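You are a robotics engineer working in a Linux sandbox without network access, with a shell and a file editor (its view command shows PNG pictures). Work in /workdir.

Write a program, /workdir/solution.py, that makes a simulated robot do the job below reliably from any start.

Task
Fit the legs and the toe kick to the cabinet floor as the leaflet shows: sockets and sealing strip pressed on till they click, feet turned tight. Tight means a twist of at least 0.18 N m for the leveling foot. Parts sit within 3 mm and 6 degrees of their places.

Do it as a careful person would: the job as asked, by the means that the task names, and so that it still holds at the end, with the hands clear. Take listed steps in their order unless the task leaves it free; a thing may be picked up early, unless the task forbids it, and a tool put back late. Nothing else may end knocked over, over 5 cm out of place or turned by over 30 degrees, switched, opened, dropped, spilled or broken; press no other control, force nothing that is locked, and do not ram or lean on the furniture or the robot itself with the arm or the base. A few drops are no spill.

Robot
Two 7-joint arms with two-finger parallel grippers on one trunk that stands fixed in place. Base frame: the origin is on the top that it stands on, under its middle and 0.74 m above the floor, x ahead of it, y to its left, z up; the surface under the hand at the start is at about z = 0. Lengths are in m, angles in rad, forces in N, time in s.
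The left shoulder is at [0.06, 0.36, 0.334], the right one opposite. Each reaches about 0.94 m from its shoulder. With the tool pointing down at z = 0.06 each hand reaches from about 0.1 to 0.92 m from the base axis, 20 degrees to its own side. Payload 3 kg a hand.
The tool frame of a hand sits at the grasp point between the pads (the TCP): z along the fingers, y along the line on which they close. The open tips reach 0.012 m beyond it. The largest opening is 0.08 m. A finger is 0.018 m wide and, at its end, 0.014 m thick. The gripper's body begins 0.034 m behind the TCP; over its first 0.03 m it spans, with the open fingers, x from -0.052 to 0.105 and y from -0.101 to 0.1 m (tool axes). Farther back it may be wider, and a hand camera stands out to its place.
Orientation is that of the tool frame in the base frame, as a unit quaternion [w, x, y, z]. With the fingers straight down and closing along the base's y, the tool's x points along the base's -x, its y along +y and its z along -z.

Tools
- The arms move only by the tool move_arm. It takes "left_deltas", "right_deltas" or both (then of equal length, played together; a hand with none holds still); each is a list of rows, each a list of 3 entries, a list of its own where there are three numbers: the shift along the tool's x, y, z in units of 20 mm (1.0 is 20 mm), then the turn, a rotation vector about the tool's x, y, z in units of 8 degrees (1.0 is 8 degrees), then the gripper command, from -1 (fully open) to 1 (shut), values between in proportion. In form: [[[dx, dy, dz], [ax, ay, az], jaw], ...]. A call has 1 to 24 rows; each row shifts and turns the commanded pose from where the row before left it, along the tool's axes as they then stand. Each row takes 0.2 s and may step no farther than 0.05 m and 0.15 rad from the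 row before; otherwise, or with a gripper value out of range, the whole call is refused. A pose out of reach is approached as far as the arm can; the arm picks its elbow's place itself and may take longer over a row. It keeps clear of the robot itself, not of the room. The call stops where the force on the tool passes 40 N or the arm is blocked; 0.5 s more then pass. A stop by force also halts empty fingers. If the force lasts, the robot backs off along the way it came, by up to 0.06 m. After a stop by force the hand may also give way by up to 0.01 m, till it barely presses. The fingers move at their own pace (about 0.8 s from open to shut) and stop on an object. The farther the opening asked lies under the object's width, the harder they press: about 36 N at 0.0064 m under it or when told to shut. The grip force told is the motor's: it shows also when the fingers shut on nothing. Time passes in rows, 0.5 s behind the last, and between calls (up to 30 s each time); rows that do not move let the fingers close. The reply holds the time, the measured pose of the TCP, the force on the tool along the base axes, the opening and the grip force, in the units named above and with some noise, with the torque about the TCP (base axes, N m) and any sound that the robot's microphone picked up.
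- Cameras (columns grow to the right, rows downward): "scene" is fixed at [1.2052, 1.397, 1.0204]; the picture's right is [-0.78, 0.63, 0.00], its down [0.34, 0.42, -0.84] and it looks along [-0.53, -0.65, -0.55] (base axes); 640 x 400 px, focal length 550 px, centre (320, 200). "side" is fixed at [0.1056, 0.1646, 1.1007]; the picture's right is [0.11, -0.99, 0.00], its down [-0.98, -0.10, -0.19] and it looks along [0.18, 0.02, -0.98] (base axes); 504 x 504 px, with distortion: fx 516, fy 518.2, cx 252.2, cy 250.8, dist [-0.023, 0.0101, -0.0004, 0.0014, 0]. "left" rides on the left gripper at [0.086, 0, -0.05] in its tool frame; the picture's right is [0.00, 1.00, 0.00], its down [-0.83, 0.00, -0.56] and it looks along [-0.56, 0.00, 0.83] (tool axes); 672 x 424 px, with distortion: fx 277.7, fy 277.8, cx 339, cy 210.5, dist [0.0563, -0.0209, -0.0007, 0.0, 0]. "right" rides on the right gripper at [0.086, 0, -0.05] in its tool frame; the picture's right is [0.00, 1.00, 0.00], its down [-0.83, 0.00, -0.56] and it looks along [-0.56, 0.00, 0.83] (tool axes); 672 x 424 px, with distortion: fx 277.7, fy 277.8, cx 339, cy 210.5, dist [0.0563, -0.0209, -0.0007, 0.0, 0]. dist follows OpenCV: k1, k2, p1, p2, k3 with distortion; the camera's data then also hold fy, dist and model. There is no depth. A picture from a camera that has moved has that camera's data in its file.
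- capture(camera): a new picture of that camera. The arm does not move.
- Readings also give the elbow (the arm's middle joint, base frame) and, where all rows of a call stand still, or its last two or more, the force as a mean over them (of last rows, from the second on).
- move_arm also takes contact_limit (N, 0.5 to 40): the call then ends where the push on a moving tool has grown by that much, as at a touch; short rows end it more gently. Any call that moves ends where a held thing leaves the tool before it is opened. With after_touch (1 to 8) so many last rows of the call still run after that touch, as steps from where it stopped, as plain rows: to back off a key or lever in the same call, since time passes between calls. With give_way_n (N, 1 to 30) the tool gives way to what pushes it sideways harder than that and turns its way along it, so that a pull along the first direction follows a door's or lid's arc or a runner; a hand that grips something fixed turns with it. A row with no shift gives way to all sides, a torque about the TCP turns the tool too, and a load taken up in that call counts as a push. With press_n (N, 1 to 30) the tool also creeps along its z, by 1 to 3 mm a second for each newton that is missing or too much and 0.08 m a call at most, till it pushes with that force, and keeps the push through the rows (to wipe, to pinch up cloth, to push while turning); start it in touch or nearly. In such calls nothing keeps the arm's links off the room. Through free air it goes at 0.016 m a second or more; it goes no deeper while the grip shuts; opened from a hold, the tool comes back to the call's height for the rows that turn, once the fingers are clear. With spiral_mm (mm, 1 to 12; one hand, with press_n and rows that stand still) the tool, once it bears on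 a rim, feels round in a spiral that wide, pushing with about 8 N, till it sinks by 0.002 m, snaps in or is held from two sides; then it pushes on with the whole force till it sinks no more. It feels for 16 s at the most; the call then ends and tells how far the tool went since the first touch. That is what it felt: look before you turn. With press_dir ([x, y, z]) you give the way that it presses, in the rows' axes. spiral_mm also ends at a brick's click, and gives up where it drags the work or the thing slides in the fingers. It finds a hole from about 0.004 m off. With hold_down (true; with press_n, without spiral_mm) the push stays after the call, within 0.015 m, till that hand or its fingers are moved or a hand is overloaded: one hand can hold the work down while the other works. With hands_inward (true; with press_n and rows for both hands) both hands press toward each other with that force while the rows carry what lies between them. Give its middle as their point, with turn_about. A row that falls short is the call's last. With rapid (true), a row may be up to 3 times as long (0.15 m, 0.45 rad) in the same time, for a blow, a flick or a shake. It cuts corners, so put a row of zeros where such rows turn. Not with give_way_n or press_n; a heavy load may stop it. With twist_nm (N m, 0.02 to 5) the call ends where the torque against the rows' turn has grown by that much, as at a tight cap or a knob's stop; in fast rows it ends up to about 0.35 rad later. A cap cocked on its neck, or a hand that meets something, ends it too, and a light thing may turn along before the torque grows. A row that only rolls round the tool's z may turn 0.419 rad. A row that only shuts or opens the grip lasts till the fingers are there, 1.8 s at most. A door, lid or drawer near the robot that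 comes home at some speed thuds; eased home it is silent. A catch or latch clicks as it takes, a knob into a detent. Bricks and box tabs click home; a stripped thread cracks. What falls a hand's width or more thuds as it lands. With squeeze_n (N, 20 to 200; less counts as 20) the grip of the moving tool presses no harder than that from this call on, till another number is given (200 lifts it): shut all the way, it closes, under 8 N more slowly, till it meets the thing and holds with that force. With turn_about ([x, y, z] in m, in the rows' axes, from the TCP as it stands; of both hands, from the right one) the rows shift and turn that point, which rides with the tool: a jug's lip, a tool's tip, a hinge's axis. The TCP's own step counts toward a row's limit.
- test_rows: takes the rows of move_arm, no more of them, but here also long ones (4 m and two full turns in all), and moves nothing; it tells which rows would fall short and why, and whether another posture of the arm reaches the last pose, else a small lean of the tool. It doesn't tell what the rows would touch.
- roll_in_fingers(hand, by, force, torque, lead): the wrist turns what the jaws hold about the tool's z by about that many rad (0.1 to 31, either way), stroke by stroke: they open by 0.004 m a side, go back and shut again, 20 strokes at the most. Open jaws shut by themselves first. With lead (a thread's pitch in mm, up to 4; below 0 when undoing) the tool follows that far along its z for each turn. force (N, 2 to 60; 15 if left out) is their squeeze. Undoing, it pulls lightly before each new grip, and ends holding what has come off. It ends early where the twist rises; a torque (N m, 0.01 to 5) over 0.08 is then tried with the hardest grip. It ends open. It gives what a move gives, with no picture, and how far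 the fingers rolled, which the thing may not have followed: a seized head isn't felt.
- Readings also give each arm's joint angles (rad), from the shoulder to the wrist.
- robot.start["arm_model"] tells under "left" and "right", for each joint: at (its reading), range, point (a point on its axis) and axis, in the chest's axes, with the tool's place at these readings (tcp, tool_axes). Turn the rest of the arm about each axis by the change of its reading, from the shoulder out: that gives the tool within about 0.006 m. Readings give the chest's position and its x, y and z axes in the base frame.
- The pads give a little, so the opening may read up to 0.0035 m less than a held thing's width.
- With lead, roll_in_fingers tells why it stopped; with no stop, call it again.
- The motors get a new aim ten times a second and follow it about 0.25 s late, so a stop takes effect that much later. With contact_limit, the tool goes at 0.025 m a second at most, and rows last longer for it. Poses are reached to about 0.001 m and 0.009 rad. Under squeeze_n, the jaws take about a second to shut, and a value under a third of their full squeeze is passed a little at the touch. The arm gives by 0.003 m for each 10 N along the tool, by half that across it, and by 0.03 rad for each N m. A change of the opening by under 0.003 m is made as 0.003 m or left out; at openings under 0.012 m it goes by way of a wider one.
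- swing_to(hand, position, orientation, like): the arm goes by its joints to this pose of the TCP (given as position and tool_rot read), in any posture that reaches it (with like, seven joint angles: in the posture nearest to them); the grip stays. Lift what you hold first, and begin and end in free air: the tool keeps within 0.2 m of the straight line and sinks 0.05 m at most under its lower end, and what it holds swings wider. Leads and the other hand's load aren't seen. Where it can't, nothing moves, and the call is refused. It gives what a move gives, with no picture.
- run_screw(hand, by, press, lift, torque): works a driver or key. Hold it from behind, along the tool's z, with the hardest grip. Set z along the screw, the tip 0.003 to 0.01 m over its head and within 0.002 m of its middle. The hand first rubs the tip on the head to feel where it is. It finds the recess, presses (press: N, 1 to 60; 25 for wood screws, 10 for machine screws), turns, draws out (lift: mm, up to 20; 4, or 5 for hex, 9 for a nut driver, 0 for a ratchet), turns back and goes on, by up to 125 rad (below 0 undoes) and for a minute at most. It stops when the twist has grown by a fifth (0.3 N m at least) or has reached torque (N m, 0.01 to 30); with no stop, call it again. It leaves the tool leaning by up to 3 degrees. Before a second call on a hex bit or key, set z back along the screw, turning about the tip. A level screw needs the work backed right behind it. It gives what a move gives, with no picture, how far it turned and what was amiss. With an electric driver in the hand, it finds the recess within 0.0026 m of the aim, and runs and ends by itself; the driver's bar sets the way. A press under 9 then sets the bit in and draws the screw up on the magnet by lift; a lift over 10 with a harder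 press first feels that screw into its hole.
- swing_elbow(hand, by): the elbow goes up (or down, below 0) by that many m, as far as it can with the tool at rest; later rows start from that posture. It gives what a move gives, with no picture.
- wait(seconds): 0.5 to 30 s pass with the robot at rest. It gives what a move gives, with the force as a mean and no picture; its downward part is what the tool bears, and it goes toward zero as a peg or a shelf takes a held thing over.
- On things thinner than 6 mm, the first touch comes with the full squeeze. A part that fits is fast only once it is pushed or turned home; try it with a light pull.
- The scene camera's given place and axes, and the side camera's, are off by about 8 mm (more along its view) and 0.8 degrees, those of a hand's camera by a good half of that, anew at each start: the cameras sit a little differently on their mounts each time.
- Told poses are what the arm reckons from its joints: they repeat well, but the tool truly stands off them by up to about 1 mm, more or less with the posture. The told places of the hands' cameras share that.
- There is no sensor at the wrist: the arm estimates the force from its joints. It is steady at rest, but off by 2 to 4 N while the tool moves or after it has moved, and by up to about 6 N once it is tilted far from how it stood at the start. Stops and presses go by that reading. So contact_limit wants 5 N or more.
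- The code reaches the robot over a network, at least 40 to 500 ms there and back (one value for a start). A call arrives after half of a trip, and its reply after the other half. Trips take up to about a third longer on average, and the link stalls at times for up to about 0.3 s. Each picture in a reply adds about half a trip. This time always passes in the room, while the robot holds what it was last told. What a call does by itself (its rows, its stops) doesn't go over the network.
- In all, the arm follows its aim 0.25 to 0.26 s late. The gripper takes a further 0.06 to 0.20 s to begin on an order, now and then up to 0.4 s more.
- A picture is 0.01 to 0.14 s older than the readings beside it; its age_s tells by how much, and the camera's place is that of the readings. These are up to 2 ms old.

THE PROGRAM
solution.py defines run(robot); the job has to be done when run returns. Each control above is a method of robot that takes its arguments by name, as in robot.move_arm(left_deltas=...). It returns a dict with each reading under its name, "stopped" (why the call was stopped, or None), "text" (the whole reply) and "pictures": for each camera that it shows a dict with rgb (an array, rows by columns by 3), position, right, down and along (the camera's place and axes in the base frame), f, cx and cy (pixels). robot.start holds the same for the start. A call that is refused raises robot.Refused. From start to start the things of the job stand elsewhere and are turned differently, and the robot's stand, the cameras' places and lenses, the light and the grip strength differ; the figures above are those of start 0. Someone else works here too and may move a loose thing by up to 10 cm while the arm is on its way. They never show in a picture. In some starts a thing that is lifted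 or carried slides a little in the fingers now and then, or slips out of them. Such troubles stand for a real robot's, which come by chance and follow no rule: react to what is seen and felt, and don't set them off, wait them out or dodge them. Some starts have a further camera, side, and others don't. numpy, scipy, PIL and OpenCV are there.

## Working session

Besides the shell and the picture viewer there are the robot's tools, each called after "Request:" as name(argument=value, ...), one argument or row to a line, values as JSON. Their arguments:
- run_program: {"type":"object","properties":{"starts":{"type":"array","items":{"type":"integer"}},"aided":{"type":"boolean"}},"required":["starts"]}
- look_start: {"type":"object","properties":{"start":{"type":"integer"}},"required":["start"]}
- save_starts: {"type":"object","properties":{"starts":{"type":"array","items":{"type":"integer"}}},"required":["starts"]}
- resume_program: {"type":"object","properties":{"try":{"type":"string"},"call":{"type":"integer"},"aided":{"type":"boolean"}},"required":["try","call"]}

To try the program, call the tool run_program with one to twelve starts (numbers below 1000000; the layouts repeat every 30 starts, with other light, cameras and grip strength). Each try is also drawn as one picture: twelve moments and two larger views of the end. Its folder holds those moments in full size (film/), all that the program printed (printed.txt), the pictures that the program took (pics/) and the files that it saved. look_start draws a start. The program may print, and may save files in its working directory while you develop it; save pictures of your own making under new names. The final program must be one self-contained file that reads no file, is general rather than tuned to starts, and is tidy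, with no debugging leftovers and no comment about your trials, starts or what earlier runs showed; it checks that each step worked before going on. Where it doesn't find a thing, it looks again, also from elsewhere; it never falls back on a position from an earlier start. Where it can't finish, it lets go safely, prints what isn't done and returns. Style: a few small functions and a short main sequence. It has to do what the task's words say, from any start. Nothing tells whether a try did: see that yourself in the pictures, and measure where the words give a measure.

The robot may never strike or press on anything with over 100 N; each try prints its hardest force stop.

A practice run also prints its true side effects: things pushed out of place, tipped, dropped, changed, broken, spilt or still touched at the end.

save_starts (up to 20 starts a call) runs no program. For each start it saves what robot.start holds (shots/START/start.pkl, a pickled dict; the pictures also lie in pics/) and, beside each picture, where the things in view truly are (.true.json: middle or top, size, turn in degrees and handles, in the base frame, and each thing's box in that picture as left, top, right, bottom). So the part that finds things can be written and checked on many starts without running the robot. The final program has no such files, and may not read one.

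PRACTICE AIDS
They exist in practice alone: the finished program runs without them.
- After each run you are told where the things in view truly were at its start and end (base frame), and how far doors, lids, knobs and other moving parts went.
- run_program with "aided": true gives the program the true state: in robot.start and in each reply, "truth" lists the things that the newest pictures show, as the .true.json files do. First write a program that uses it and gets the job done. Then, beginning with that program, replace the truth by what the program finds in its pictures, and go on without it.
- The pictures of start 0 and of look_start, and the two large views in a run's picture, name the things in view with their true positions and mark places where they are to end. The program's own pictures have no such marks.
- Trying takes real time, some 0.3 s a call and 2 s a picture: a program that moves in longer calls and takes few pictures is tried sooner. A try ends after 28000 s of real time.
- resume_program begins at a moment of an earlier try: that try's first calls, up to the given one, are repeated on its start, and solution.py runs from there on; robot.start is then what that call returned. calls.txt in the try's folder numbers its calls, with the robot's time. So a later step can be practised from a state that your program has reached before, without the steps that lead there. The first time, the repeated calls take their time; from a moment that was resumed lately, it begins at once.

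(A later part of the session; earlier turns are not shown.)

Request:
run_program(
  starts=[12,14,15,16,17,18,32,35,38,41,44,47],
  aided=true,
)

```text
start 12: the program ran to its end; ended at 730 s after 288 calls; force stops 9, the hardest at 50 N; side effects: none; picture: runs/065_start12/film.png
truly, at the start (base frame, m): leg tube middle [0.26, 0.54, 0.038], turned 0.0 degrees; leg tube middle [0.325, 0.54, 0.038], turned 0.0 degrees; leg tube middle [0.39, 0.54, 0.038], turned 0.0 degrees; leg tube middle [0.455, 0.54, 0.038], turned 0.0 degrees; toe kick clip middle [0.253, 0.617, 0.012], turned -74.0 degrees; toe kick clip middle [0.4, 0.619, 0.012], turned -102.0 degrees; toe kick middle [0.38, -0.146, 0.046], turned -180.0 degrees; vent grille middle [0.545, 0.616, 0.025], turned -11.0 degrees; leg socket middle [0.26, 0.46, 0.023], turned 0.0 degrees; leveling foot middle [0.255, -0.06, 0.022], turned 0.0 degrees; leg socket middle [0.325, 0.46, 0.023], turned 0.0 degrees; leveling foot middle [0.332, -0.06, 0.022], turned 0.0 degrees; leg socket middle [0.39, 0.46, 0.023], turned 0.0 degrees; leveling foot middle [0.409, -0.06, 0.022], turned 0.0 degrees; leg socket middle [0.455, 0.46, 0.023], turned 0.0 degrees; leveling foot middle [0.486, -0.06, 0.022], turned 0.0 degrees
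truly, at the end (base frame, m): leg tube middle [0.262, 0.541, 0.038], turned 1.0 degrees; leg tube middle [0.326, 0.541, 0.038], turned 1.0 degrees; leg tube middle [0.39, 0.54, 0.038], turned 0.0 degrees; leg tube middle [0.455, 0.54, 0.038], turned 0.0 degrees; toe kick clip middle [0.253, 0.617, 0.012], turned -74.0 degrees; toe kick clip middle [0.4, 0.619, 0.012], turned -102.0 degrees; toe kick middle [0.38, -0.146, 0.046], turned -180.0 degrees; vent grille middle [0.545, 0.616, 0.025], turned -11.0 degrees; leg socket middle [0.259, 0.46, 0.023], turned 6.0 degrees; leveling foot middle [0.255, -0.06, 0.022], turned 0.0 degrees; leg socket middle [0.262, 0.096, 0.028], turned 4.0 degrees; leveling foot middle [0.332, -0.06, 0.022], turned 0.0 degrees; leg socket middle [0.423, 0.095, 0.026], turned 102.0 degrees; leveling foot middle [0.409, -0.06, 0.022], turned 0.0 degrees; leg socket middle [0.469, 0.118, 0.038], turned 98.0 degrees; leveling foot middle [0.486, -0.06, 0.022], turned 0.0 degrees
fit_socket: the left arm stopped: stopped (left hand): the held thing left the tool; the commanded pose is now the measured one
fit_socket: the left arm stopped: stopped in row 3 (left hand): the force on the tool passed its limit at 40 N (the readings are f
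fit_socket: the left arm stopped: stopped in row 2 (left hand): the force on the tool passed its limit at 40 N (the readings are f
fit_socket: the hole is not to be seen
fit_socket: the left arm stopped: stopped in row 1 (left hand): the force on the tool passed its limit at 41 N (the readings are f
fit_socket: the left arm stopped: stopped in row 1 (left hand): the force on the tool passed its limit at 40 N (the readings are f
fit_socket: the left arm stopped: stopped in row 2 (left hand): the held thing left the tool; the commanded pose is now the measur
fit_socket: the left arm stopped: stopped in row 2 (left hand): the force on the tool passed its limit at 40 N (the readings are f
fit_socket: the left arm stopped: stopped in row 3 (left hand): the force on the tool passed its limit at 40 N (the readings are f
fit_socket: the left arm stopped: stopped in row 2 (left hand): the force on the tool passed its limit at 40 N (the readings are f
fit_socket: the left arm stopped: stopped in row 3 (left hand): the force on the tool passed its limit at 50 N (the readings are f
fit_socket: the left arm stopped: stopped in row 3 (left hand): the force on the tool passed its limit at 42 N (the readings are f
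fit_socket: the hole is not to be seen
FAILED 3 fit_socket

start 14: the program ran to its end; ended at 1450 s after 783 calls; force stops 0; side effects: none; picture: runs/065_start14/film.png
truly, at the start (base frame, m): leg tube middle [0.26, 0.54, 0.038], turned 0.0 degrees; leg tube middle [0.325, 0.54, 0.038], turned 0.0 degrees; leg tube middle [0.39, 0.54, 0.038], turned 0.0 degrees; leg tube middle [0.455, 0.54, 0.038], turned 0.0 degrees; toe kick clip middle [0.265, 0.615, 0.012], turned -84.0 degrees; toe kick clip middle [0.341, 0.626, 0.012], turned -79.0 degrees; toe kick middle [0.38, -0.146, 0.046], turned -180.0 degrees; vent grille middle [0.591, 0.566, 0.025], turned 22.0 degrees; leg socket middle [0.26, 0.46, 0.023], turned 0.0 degrees; leveling foot middle [0.255, -0.06, 0.022], turned 0.0 degrees; leg socket middle [0.325, 0.46, 0.023], turned 0.0 degrees; leveling foot middle [0.332, -0.06, 0.022], turned 0.0 degrees; leg socket middle [0.39, 0.46, 0.023], turned 0.0 degrees; leveling foot middle [0.409, -0.06, 0.022], turned 0.0 degrees; leg socket middle [0.455, 0.46, 0.023], turned 0.0 degrees; leveling foot middle [0.486, -0.06, 0.022], turned 0.0 degrees
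truly, at the end (base frame, m): leg tube middle [0.263, 0.295, 0.061], turned 36.0 degrees; leg tube middle [0.423, 0.295, 0.061], turned 66.0 degrees; leg tube middle [0.263, 0.095, 0.061], turned 30.0 degrees; leg tube middle [0.423, 0.095, 0.061], turned 32.0 degrees; toe kick clip middle [0.432, 0.295, 0.057], turned -89.0 degrees; toe kick clip middle [0.432, 0.095, 0.057], turned -89.0 degrees; toe kick middle [0.462, 0.195, 0.064], turned -90.0 degrees; vent grille middle [0.466, 0.194, 0.084], turned -90.0 degrees; leg socket middle [0.263, 0.295, 0.026], turned -69.0 degrees; leveling foot middle [0.263, 0.295, 0.1], turned 44.0 degrees; leg socket middle [0.423, 0.295, 0.026], turned 43.0 degrees; leveling foot middle [0.423, 0.295, 0.1], turned -159.0 degrees; leg socket middle [0.263, 0.095, 0.026], turned -31.0 degrees; leveling foot middle [0.263, 0.095, 0.1], turned 106.0 degrees; leg socket middle [0.423, 0.095, 0.026], turned -1.0 degrees; leveling foot middle [0.423, 0.095, 0.1], turned 40.0 degrees
DONE real 2547

start 15: the program ran to its end; ended at 219 s after 117 calls; force stops 0; side effects: none; picture: runs/065_start15/film.png
truly, at the start (base frame, m): leg tube middle [0.26, 0.54, 0.038], turned 0.0 degrees; leg tube middle [0.325, 0.54, 0.038], turned 0.0 degrees; leg tube middle [0.39, 0.54, 0.038], turned 0.0 degrees; leg tube middle [0.455, 0.54, 0.038], turned 0.0 degrees; toe kick clip middle [0.316, 0.599, 0.012], turned -75.0 degrees; toe kick clip middle [0.398, 0.605, 0.012], turned -79.0 degrees; toe kick middle [0.38, -0.146, 0.046], turned -180.0 degrees; vent grille middle [0.56, 0.57, 0.025], turned 29.0 degrees; leg socket middle [0.26, 0.46, 0.023], turned 0.0 degrees; leveling foot middle [0.255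, -0.06, 0.022], turned 0.0 degrees; leg socket middle [0.325, 0.46, 0.023], turned 0.0 degrees; leveling foot middle [0.332, -0.06, 0.022], turned 0.0 degrees; leg socket middle [0.39, 0.46, 0.023], turned 0.0 degrees; leveling foot middle [0.409, -0.06, 0.022], turned 0.0 degrees; leg socket middle [0.455, 0.46, 0.023], turned 0.0 degrees; leveling foot middle [0.486, -0.06, 0.022], turned 0.0 degrees
truly, at the end (base frame, m): leg tube middle [0.26, 0.54, 0.038], turned 0.0 degrees; leg tube middle [0.325, 0.54, 0.038], turned 0.0 degrees; leg tube middle [0.39, 0.54, 0.038], turned 0.0 degrees; leg tube middle [0.455, 0.54, 0.038], turned 0.0 degrees; toe kick clip middle [0.316, 0.599, 0.012], turned -75.0 degrees; toe kick clip middle [0.398, 0.605, 0.012], turned -79.0 degrees; toe kick middle [0.38, -0.146, 0.046], turned -180.0 degrees; vent grille middle [0.56, 0.57, 0.025], turned 29.0 degrees; leg socket middle [0.26, 0.46, 0.023], turned 0.0 degrees; leveling foot middle [0.255, -0.06, 0.022], turned 0.0 degrees; leg socket middle [0.325, 0.46, 0.023], turned 0.0 degrees; leveling foot middle [0.332, -0.06, 0.022], turned 0.0 degrees; leg socket middle [0.39, 0.46, 0.023], turned 0.0 degrees; leveling foot middle [0.409, -0.06, 0.022], turned 0.0 degrees; leg socket middle [0.454, 0.461, 0.023], turned -1.0 degrees; leveling foot middle [0.486, -0.06, 0.022], turned 0.0 degrees
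fit_socket: the hole is not to be seen
fit_socket: the hole is not to be seen
fit_socket: the hole is not to be seen
fit_socket: the hole is not to be seen
fit_socket: the hole is not to be seen
fit_socket: the hole is not to be seen
fit_socket: the hole is not to be seen
FAILED 2 fit_socket

start 16: the program ran to its end; ended at 1511 s after 784 calls; force stops 0; side effects: none; picture: runs/065_start16/film.png
truly, at the start (base frame, m): leg tube middle [0.26, 0.54, 0.038], turned 0.0 degrees; leg tube middle [0.325, 0.54, 0.038], turned 0.0 degrees; leg tube middle [0.39, 0.54, 0.038], turned 0.0 degrees; leg tube middle [0.455, 0.54, 0.038], turned 0.0 degrees; toe kick clip middle [0.212, 0.597, 0.012], turned -89.0 degrees; toe kick clip middle [0.498, 0.601, 0.012], turned -83.0 degrees; toe kick middle [0.38, -0.146, 0.046], turned -180.0 degrees; vent grille middle [0.579, 0.537, 0.025], turned 11.0 degrees; leg socket middle [0.26, 0.46, 0.023], turned 0.0 degrees; leveling foot middle [0.255, -0.06, 0.022], turned 0.0 degrees; leg socket middle [0.325, 0.46, 0.023], turned 0.0 degrees; leveling foot middle [0.332, -0.06, 0.022], turned 0.0 degrees; leg socket middle [0.39, 0.46, 0.023], turned 0.0 degrees; leveling foot middle [0.409, -0.06, 0.022], turned 0.0 degrees; leg socket middle [0.455, 0.46, 0.023], turned 0.0 degrees; leveling foot middle [0.486, -0.06, 0.022], turned 0.0 degrees
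truly, at the end (base frame, m): leg tube middle [0.263, 0.295, 0.061], turned 35.0 degrees; leg tube middle [0.423, 0.295, 0.06], turned 51.0 degrees; leg tube middle [0.263, 0.095, 0.061], turned 37.0 degrees; leg tube middle [0.423, 0.095, 0.061], turned 9.0 degrees; toe kick clip middle [0.432, 0.295, 0.057], turned -89.0 degrees; toe kick clip middle [0.432, 0.095, 0.057], turned -90.0 degrees; toe kick middle [0.462, 0.195, 0.064], turned -90.0 degrees; vent grille middle [0.466, 0.194, 0.084], turned -90.0 degrees; leg socket middle [0.263, 0.295, 0.026], turned -68.0 degrees; leveling foot middle [0.263, 0.295, 0.1], turned 42.0 degrees; leg socket middle [0.423, 0.295, 0.026], turned 44.0 degrees; leveling foot middle [0.423, 0.295, 0.1], turned 178.0 degrees; leg socket middle [0.263, 0.095, 0.026], turned -38.0 degrees; leveling foot middle [0.263, 0.095, 0.1], turned 113.0 degrees; leg socket middle [0.423, 0.095, 0.026], turned 14.0 degrees; leveling foot middle [0.423, 0.095, 0.1], turned 32.0 degrees
DONE real 2563

start 17: the program ran to its end; ended at 1777 s after 549 calls; force stops 0; side effects: none; picture: runs/065_start17/film.png
truly, at the start (base frame, m): leg tube middle [0.26, 0.54, 0.038], turned 0.0 degrees; leg tube middle [0.325, 0.54, 0.038], turned 0.0 degrees; leg tube middle [0.39, 0.54, 0.038], turned 0.0 degrees; leg tube middle [0.455, 0.54, 0.038], turned 0.0 degrees; toe kick clip middle [0.181, 0.616, 0.012], turned -69.0 degrees; toe kick clip middle [0.333, 0.602, 0.012], turned -100.0 degrees; toe kick middle [0.38, -0.146, 0.046], turned -180.0 degrees; vent grille middle [0.576, 0.602, 0.025], turned -20.0 degrees; leg socket middle [0.26, 0.46, 0.023], turned 0.0 degrees; leveling foot middle [0.255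, -0.06, 0.022], turned 0.0 degrees; leg socket middle [0.325, 0.46, 0.023], turned 0.0 degrees; leveling foot middle [0.332, -0.06, 0.022], turned 0.0 degrees; leg socket middle [0.39, 0.46, 0.023], turned 0.0 degrees; leveling foot middle [0.409, -0.06, 0.022], turned 0.0 degrees; leg socket middle [0.455, 0.46, 0.023], turned 0.0 degrees; leveling foot middle [0.486, -0.06, 0.022], turned 0.0 degrees
truly, at the end (base frame, m): leg tube middle [0.423, 0.295, 0.06], turned -53.0 degrees; leg tube middle [0.263, 0.095, 0.061], turned -101.0 degrees; leg tube middle [0.423, 0.095, 0.061], turned -22.0 degrees; leg tube middle [0.544, 0.586, 0.014], turned 73.0 degrees; toe kick clip middle [0.181, 0.616, 0.012], turned -69.0 degrees; toe kick clip middle [0.333, 0.602, 0.012], turned -100.0 degrees; toe kick middle [0.38, -0.146, 0.046], turned -180.0 degrees; vent grille middle [0.576, 0.602, 0.025], turned -20.0 degrees; leg socket middle [0.263, 0.295, 0.027], turned -55.0 degrees; leveling foot middle [0.255, -0.06, 0.022], turned 0.0 degrees; leg socket middle [0.423, 0.295, 0.026], turned 45.0 degrees; leveling foot middle [0.332, -0.06, 0.022], turned 0.0 degrees; leg socket middle [0.263, 0.095, 0.026], turned -37.0 degrees; leveling foot middle [0.409, -0.06, 0.022], turned 0.0 degrees; leg socket middle [0.423, 0.095, 0.026], turned 1.0 degrees; leveling foot middle [0.486, -0.06, 0.022], turned 0.0 degrees
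fit_socket: the left arm stopped: stopped in row 4 (left hand): the held thing left the tool; the commanded pose is now the measur
fit_tube: the left arm stopped: stopped in row 3 (left hand): the held thing left the tool; the commanded pose is now the measured
fit_tube: the tube did not go down
fit_tube: the left arm stopped: stopped in row 4 (left hand): the held thing left the tool; the commanded pose is now the measured
fit_tube: no tube lies where it can be taken
fit_tube: no tube lies where it can be taken
fit_tube: no tube lies where it can be taken
fit_tube: no tube lies where it can be taken
fit_tube: no tube lies where it can be taken
fit_tube: no tube lies where it can be taken
fit_tube: no tube lies where it can be taken
FAILED 9 fit_tube

start 18: the program ran to its end; ended at 1391 s after 800 calls; force stops 0; side effects: none; picture: runs/065_start18/film.png
truly, at the start (base frame, m): leg tube middle [0.26, 0.54, 0.038], turned 0.0 degrees; leg tube middle [0.325, 0.54, 0.038], turned 0.0 degrees; leg tube middle [0.39, 0.54, 0.038], turned 0.0 degrees; leg tube middle [0.455, 0.54, 0.038], turned 0.0 degrees; toe kick clip middle [0.224, 0.617, 0.012], turned -111.0 degrees; toe kick clip middle [0.417, 0.607, 0.012], turned -71.0 degrees; toe kick middle [0.38, -0.146, 0.046], turned -180.0 degrees; vent grille middle [0.553, 0.628, 0.025], turned -11.0 degrees; leg socket middle [0.26, 0.46, 0.023], turned 0.0 degrees; leveling foot middle [0.255, -0.06, 0.022], turned 0.0 degrees; leg socket middle [0.325, 0.46, 0.023], turned 0.0 degrees; leveling foot middle [0.332, -0.06, 0.022], turned 0.0 degrees; leg socket middle [0.39, 0.46, 0.023], turned 0.0 degrees; leveling foot middle [0.409, -0.06, 0.022], turned 0.0 degrees; leg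 socket middle [0.455, 0.46, 0.023], turned 0.0 degrees; leveling foot middle [0.486, -0.06, 0.022], turned 0.0 degrees
truly, at the end (base frame, m): leg tube middle [0.263, 0.295, 0.061], turned 52.0 degrees; leg tube middle [0.423, 0.295, 0.061], turned 47.0 degrees; leg tube middle [0.263, 0.095, 0.061], turned -71.0 degrees; leg tube middle [0.423, 0.095, 0.061], turned -9.0 degrees; toe kick clip middle [0.432, 0.296, 0.057], turned -87.0 degrees; toe kick clip middle [0.432, 0.096, 0.057], turned -87.0 degrees; toe kick middle [0.462, 0.196, 0.064], turned -90.0 degrees; vent grille middle [0.466, 0.196, 0.084], turned -90.0 degrees; leg socket middle [0.263, 0.295, 0.026], turned -68.0 degrees; leveling foot middle [0.263, 0.295, 0.1], turned 59.0 degrees; leg socket middle [0.423, 0.295, 0.026], turned 44.0 degrees; leveling foot middle [0.423, 0.295, 0.1], turned 174.0 degrees; leg socket middle [0.263, 0.095, 0.026], turned -39.0 degrees; leveling foot middle [0.263, 0.095, 0.1], turned 117.0 degrees; leg socket middle [0.423, 0.095, 0.026], turned -135.0 degrees; leveling foot middle [0.423, 0.095, 0.1], turned -16.0 degrees
DONE real 2468

start 32: the program ran to its end; ended at 1511 s after 809 calls; force stops 0; side effects: none; picture: runs/065_start32/film.png
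truly, at the start (base frame, m): leg tube middle [0.26, 0.54, 0.038], turned 0.0 degrees; leg tube middle [0.325, 0.54, 0.038], turned 0.0 degrees; leg tube middle [0.39, 0.54, 0.038], turned 0.0 degrees; leg tube middle [0.455, 0.54, 0.038], turned 0.0 degrees; toe kick clip middle [0.281, 0.62, 0.012], turned -92.0 degrees; toe kick clip middle [0.442, 0.626, 0.012], turned -86.0 degrees; toe kick middle [0.38, -0.146, 0.046], turned -180.0 degrees; vent grille middle [0.55, 0.583, 0.025], turned -36.0 degrees; leg socket middle [0.26, 0.46, 0.023], turned 0.0 degrees; leveling foot middle [0.255, -0.06, 0.022], turned 0.0 degrees; leg socket middle [0.325, 0.46, 0.023], turned 0.0 degrees; leveling foot middle [0.332, -0.06, 0.022], turned 0.0 degrees; leg socket middle [0.39, 0.46, 0.023], turned 0.0 degrees; leveling foot middle [0.409, -0.06, 0.022], turned 0.0 degrees; leg socket middle [0.455, 0.46, 0.023], turned 0.0 degrees; leveling foot middle [0.486, -0.06, 0.022], turned 0.0 degrees
truly, at the end (base frame, m): leg tube middle [0.263, 0.295, 0.061], turned 48.0 degrees; leg tube middle [0.423, 0.295, 0.061], turned 49.0 degrees; leg tube middle [0.263, 0.095, 0.061], turned 21.0 degrees; leg tube middle [0.422, 0.095, 0.061], turned 16.0 degrees; toe kick clip middle [0.432, 0.295, 0.057], turned -88.0 degrees; toe kick clip middle [0.432, 0.095, 0.057], turned -90.0 degrees; toe kick middle [0.462, 0.195, 0.064], turned -90.0 degrees; vent grille middle [0.466, 0.195, 0.084], turned -90.0 degrees; leg socket middle [0.263, 0.295, 0.026], turned -68.0 degrees; leveling foot middle [0.263, 0.295, 0.1], turned 55.0 degrees; leg socket middle [0.423, 0.295, 0.026], turned 44.0 degrees; leveling foot middle [0.423, 0.295, 0.1], turned -176.0 degrees;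 leg socket middle [0.263, 0.095, 0.026], turned -38.0 degrees; leveling foot middle [0.263, 0.095, 0.1], turned 97.0 degrees; leg socket middle [0.423, 0.095, 0.026], turned 7.0 degrees; leveling foot middle [0.422, 0.095, 0.1], turned 24.0 degrees
fit_clip: the fingers did not close on the clip
DONE real 2707

start 35: the program ran to its end; ended at 1377 s after 824 calls; force stops 0; side effects: none; picture: runs/065_start35/film.png
truly, at the start (base frame, m): leg tube middle [0.26, 0.54, 0.038], turned 0.0 degrees; leg tube middle [0.325, 0.54, 0.038], turned 0.0 degrees; leg tube middle [0.39, 0.54, 0.038], turned 0.0 degrees; leg tube middle [0.455, 0.54, 0.038], turned 0.0 degrees; toe kick clip middle [0.213, 0.595, 0.012], turned -84.0 degrees; toe kick clip middle [0.373, 0.612, 0.012], turned -122.0 degrees; toe kick middle [0.38, -0.146, 0.046], turned -180.0 degrees; vent grille middle [0.534, 0.635, 0.025], turned -3.0 degrees; leg socket middle [0.26, 0.46, 0.023], turned 0.0 degrees; leveling foot middle [0.255, -0.06, 0.022], turned 0.0 degrees; leg socket middle [0.325, 0.46, 0.023], turned 0.0 degrees; leveling foot middle [0.332, -0.06, 0.022], turned 0.0 degrees; leg socket middle [0.39, 0.46, 0.023], turned 0.0 degrees; leveling foot middle [0.409, -0.06, 0.022], turned 0.0 degrees; leg socket middle [0.455, 0.46, 0.023], turned 0.0 degrees; leveling foot middle [0.486, -0.06, 0.022], turned 0.0 degrees
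truly, at the end (base frame, m): leg tube middle [0.263, 0.295, 0.061], turned 37.0 degrees; leg tube middle [0.423, 0.295, 0.061], turned 65.0 degrees; leg tube middle [0.263, 0.095, 0.061], turned 20.0 degrees; leg tube middle [0.423, 0.095, 0.061], turned -58.0 degrees; toe kick clip middle [0.432, 0.297, 0.057], turned -83.0 degrees; toe kick clip middle [0.433, 0.097, 0.057], turned -83.0 degrees; toe kick middle [0.463, 0.2, 0.064], turned -90.0 degrees; vent grille middle [0.467, 0.2, 0.084], turned -90.0 degrees; leg socket middle [0.263, 0.295, 0.026], turned -69.0 degrees; leveling foot middle [0.263, 0.295, 0.1], turned 29.0 degrees; leg socket middle [0.423, 0.295, 0.026], turned 36.0 degrees; leveling foot middle [0.423, 0.295, 0.1], turned -167.0 degrees; leg socket middle [0.263, 0.095, 0.026], turned -33.0 degrees; leveling foot middle [0.263, 0.095, 0.1], turned 95.0 degrees; leg socket middle [0.423, 0.095, 0.026], turned 1.0 degrees; leveling foot middle [0.423, 0.095, 0.1], turned 38.0 degrees
fit_clip: the left arm stopped: stopped in row 4 (left hand): the held thing left the tool; the commanded pose is now the measured
DONE real 2559

start 38: the program ran to its end; ended at 1481 s after 376 calls; force stops 0; side effects: none; picture: runs/065_start38/film.png
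truly, at the start (base frame, m): leg tube middle [0.26, 0.54, 0.038], turned 0.0 degrees; leg tube middle [0.325, 0.54, 0.038], turned 0.0 degrees; leg tube middle [0.39, 0.54, 0.038], turned 0.0 degrees; leg tube middle [0.455, 0.54, 0.038], turned 0.0 degrees; toe kick clip middle [0.295, 0.6, 0.012], turned -106.0 degrees; toe kick clip middle [0.413, 0.606, 0.012], turned -77.0 degrees; toe kick middle [0.38, -0.146, 0.046], turned -180.0 degrees; vent grille middle [0.537, 0.608, 0.025], turned -11.0 degrees; leg socket middle [0.26, 0.46, 0.023], turned 0.0 degrees; leveling foot middle [0.255, -0.06, 0.022], turned 0.0 degrees; leg socket middle [0.325, 0.46, 0.023], turned 0.0 degrees; leveling foot middle [0.332, -0.06, 0.022], turned 0.0 degrees; leg socket middle [0.39, 0.46, 0.023], turned 0.0 degrees; leveling foot middle [0.409, -0.06, 0.022], turned 0.0 degrees; leg socket middle [0.455, 0.46, 0.023], turned 0.0 degrees; leveling foot middle [0.486, -0.06, 0.022], turned 0.0 degrees
truly, at the end (base frame, m): leg tube middle [0.26, 0.54, 0.038], turned 0.0 degrees; leg tube middle [0.325, 0.54, 0.038], turned 0.0 degrees; leg tube middle [0.39, 0.54, 0.038], turned 0.0 degrees; leg tube middle [0.455, 0.54, 0.038], turned 0.0 degrees; toe kick clip middle [0.295, 0.6, 0.012], turned -106.0 degrees; toe kick clip middle [0.413, 0.606, 0.012], turned -77.0 degrees; toe kick middle [0.38, -0.146, 0.046], turned -180.0 degrees; vent grille middle [0.537, 0.608, 0.025], turned -11.0 degrees; leg socket middle [0.423, 0.295, 0.026], turned -60.0 degrees; leveling foot middle [0.255, -0.06, 0.022], turned 0.0 degrees; leg socket middle [0.404, 0.375, 0.023], turned 75.0 degrees; leveling foot middle [0.332, -0.06, 0.022], turned 0.0 degrees; leg socket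 middle [0.263, 0.095, 0.026], turned -26.0 degrees; leveling foot middle [0.409, -0.06, 0.022], turned 0.0 degrees; leg socket middle [0.423, 0.095, 0.026], turned 75.0 degrees; leveling foot middle [0.486, -0.06, 0.022], turned 0.0 degrees
fit_socket: the left arm stopped: stopped in row 4 (left hand): the held thing left the tool; the commanded pose is now the measur
fit_socket: the left arm stopped: stopped (left hand): the held thing left the tool; the commanded pose is now the measured one
fit_socket: no socket lies where it can be taken
fit_socket: no socket lies where it can be taken
fit_socket: no socket lies where it can be taken
fit_socket: no socket lies where it can be taken
fit_socket: no socket lies where it can be taken
fit_socket: no socket lies where it can be taken
fit_socket: no socket lies where it can be taken
FAILED 5 fit_socket

start 41: the program ran to its end; ended at 402 s after 250 calls; force stops 0; side effects: none; picture: runs/065_start41/film.png
truly, at the start (base frame, m): leg tube middle [0.26, 0.54, 0.038], turned 0.0 degrees; leg tube middle [0.325, 0.54, 0.038], turned 0.0 degrees; leg tube middle [0.39, 0.54, 0.038], turned 0.0 degrees; leg tube middle [0.455, 0.54, 0.038], turned 0.0 degrees; toe kick clip middle [0.307, 0.627, 0.012], turned -102.0 degrees; toe kick clip middle [0.5, 0.6, 0.012], turned -62.0 degrees; toe kick middle [0.38, -0.146, 0.046], turned -180.0 degrees; vent grille middle [0.617, 0.571, 0.025], turned -27.0 degrees; leg socket middle [0.26, 0.46, 0.023], turned 0.0 degrees; leveling foot middle [0.255, -0.06, 0.022], turned 0.0 degrees; leg socket middle [0.325, 0.46, 0.023], turned 0.0 degrees; leveling foot middle [0.332, -0.06, 0.022], turned 0.0 degrees; leg socket middle [0.39, 0.46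, 0.023], turned 0.0 degrees; leveling foot middle [0.409, -0.06, 0.022], turned 0.0 degrees; leg socket middle [0.455, 0.46, 0.023], turned 0.0 degrees; leveling foot middle [0.486, -0.06, 0.022], turned 0.0 degrees
truly, at the end (base frame, m): leg tube middle [0.26, 0.54, 0.038], turned 0.0 degrees; leg tube middle [0.325, 0.54, 0.038], turned 0.0 degrees; leg tube middle [0.39, 0.54, 0.038], turned 0.0 degrees; leg tube middle [0.456, 0.541, 0.038], turned 0.0 degrees; toe kick clip middle [0.307, 0.627, 0.012], turned -102.0 degrees; toe kick clip middle [0.5, 0.6, 0.012], turned -62.0 degrees; toe kick middle [0.38, -0.146, 0.046], turned -180.0 degrees; vent grille middle [0.617, 0.571, 0.025], turned -27.0 degrees; leg socket middle [0.263, 0.295, 0.026], turned -67.0 degrees; leveling foot middle [0.255, -0.06, 0.022], turned 0.0 degrees; leg socket middle [0.423, 0.295, 0.026], turned 41.0 degrees; leveling foot middle [0.332, -0.06, 0.022], turned 0.0 degrees; leg socket middle [0.263, 0.095, 0.026], turned -37.0 degrees; leveling foot middle [0.409, -0.06, 0.022], turned 0.0 degrees; leg socket middle [0.423, 0.095, 0.026], turned -105.0 degrees; leveling foot middle [0.486, -0.06, 0.022], turned 0.0 degrees
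fit_tube: the tube did not go down
fit_tube: the tube did not go down
fit_tube: the tube did not go down
fit_tube: the tube did not go down
fit_tube: the tube did not go down
fit_tube: the tube did not go down
fit_tube: the tube did not go down
FAILED 6 fit_tube

start 44: the program ran to its end; ended at 1641 s after 787 calls; force stops 0; side effects: none; picture: runs/065_start44/film.png
truly, at the start (base frame, m): leg tube middle [0.26, 0.54, 0.038], turned 0.0 degrees; leg tube middle [0.325, 0.54, 0.038], turned 0.0 degrees; leg tube middle [0.39, 0.54, 0.038], turned 0.0 degrees; leg tube middle [0.455, 0.54, 0.038], turned 0.0 degrees; toe kick clip middle [0.265, 0.615, 0.012], turned -84.0 degrees; toe kick clip middle [0.341, 0.626, 0.012], turned -79.0 degrees; toe kick middle [0.38, -0.146, 0.046], turned -180.0 degrees; vent grille middle [0.591, 0.566, 0.025], turned 22.0 degrees; leg socket middle [0.26, 0.46, 0.023], turned 0.0 degrees; leveling foot middle [0.255, -0.06, 0.022], turned 0.0 degrees; leg socket middle [0.325, 0.46, 0.023], turned 0.0 degrees; leveling foot middle [0.332, -0.06, 0.022], turned 0.0 degrees; leg socket middle [0.39, 0.46, 0.023], turned 0.0 degrees; leveling foot middle [0.409, -0.06, 0.022], turned 0.0 degrees; leg socket middle [0.455, 0.46, 0.023], turned 0.0 degrees; leveling foot middle [0.486, -0.06, 0.022], turned 0.0 degrees
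truly, at the end (base frame, m): leg tube middle [0.263, 0.295, 0.061], turned 30.0 degrees; leg tube middle [0.423, 0.295, 0.061], turned 54.0 degrees; leg tube middle [0.263, 0.095, 0.061], turned -153.0 degrees; leg tube middle [0.423, 0.095, 0.061], turned 63.0 degrees; toe kick clip middle [0.432, 0.296, 0.057], turned -89.0 degrees; toe kick clip middle [0.432, 0.096, 0.057], turned -89.0 degrees; toe kick middle [0.462, 0.196, 0.064], turned -90.0 degrees; vent grille middle [0.466, 0.195, 0.084], turned -90.0 degrees; leg socket middle [0.263, 0.295, 0.026], turned -68.0 degrees; leveling foot middle [0.263, 0.295, 0.1], turned 23.0 degrees; leg socket middle [0.423, 0.295, 0.026], turned 44.0 degrees; leveling foot middle [0.423, 0.295, 0.1], turned 177.0 degrees; leg socket middle [0.263, 0.095, 0.026], turned -25.0 degrees; leveling foot middle [0.263, 0.095, 0.1], turned 115.0 degrees; leg socket middle [0.423, 0.095, 0.026], turned -171.0 degrees; leveling foot middle [0.423, 0.095, 0.1], turned 70.0 degrees
DONE real 2797

start 47: the program ran to its end; ended at 1292 s after 777 calls; force stops 0; side effects: none; picture: runs/065_start47/film.png
truly, at the start (base frame, m): leg tube middle [0.26, 0.54, 0.038], turned 0.0 degrees; leg tube middle [0.325, 0.54, 0.038], turned 0.0 degrees; leg tube middle [0.39, 0.54, 0.038], turned 0.0 degrees; leg tube middle [0.455, 0.54, 0.038], turned 0.0 degrees; toe kick clip middle [0.181, 0.616, 0.012], turned -69.0 degrees; toe kick clip middle [0.333, 0.602, 0.012], turned -100.0 degrees; toe kick middle [0.38, -0.146, 0.046], turned -180.0 degrees; vent grille middle [0.576, 0.602, 0.025], turned -20.0 degrees; leg socket middle [0.26, 0.46, 0.023], turned 0.0 degrees; leveling foot middle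 [0.255, -0.06, 0.022], turned 0.0 degrees; leg socket middle [0.325, 0.46, 0.023], turned 0.0 degrees; leveling foot middle [0.332, -0.06, 0.022], turned 0.0 degrees; leg socket middle [0.39, 0.46, 0.023], turned 0.0 degrees; leveling foot middle [0.409, -0.06, 0.022], turned 0.0 degrees; leg socket middle [0.455, 0.46, 0.023], turned 0.0 degrees; leveling foot middle [0.486, -0.06, 0.022], turned 0.0 degrees
truly, at the end (base frame, m): leg tube middle [0.264, 0.295, 0.061], turned 56.0 degrees; leg tube middle [0.423, 0.295, 0.061], turned 65.0 degrees; leg tube middle [0.263, 0.095, 0.061], turned 100.0 degrees; leg tube middle [0.423, 0.095, 0.061], turned 1.0 degrees; toe kick clip middle [0.432, 0.295, 0.057], turned -90.0 degrees; toe kick clip middle [0.432, 0.095, 0.057], turned -89.0 degrees; toe kick middle [0.462, 0.195, 0.064], turned -90.0 degrees; vent grille middle [0.466, 0.195, 0.084], turned -90.0 degrees; leg socket middle [0.263, 0.295, 0.026], turned -68.0 degrees; leveling foot middle [0.264, 0.295, 0.1], turned 50.0 degrees; leg socket middle [0.423, 0.295, 0.026], turned 44.0 degrees; leveling foot middle [0.423, 0.295, 0.1], turned -160.0 degrees; leg socket middle [0.263, 0.095, 0.026], turned -38.0 degrees; leveling foot middle [0.263, 0.095, 0.1], turned 116.0 degrees; leg socket middle [0.423, 0.095, 0.026], turned 37.0 degrees; leveling foot middle [0.423, 0.095, 0.1], turned 39.0 degrees
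DONE real 2326
```

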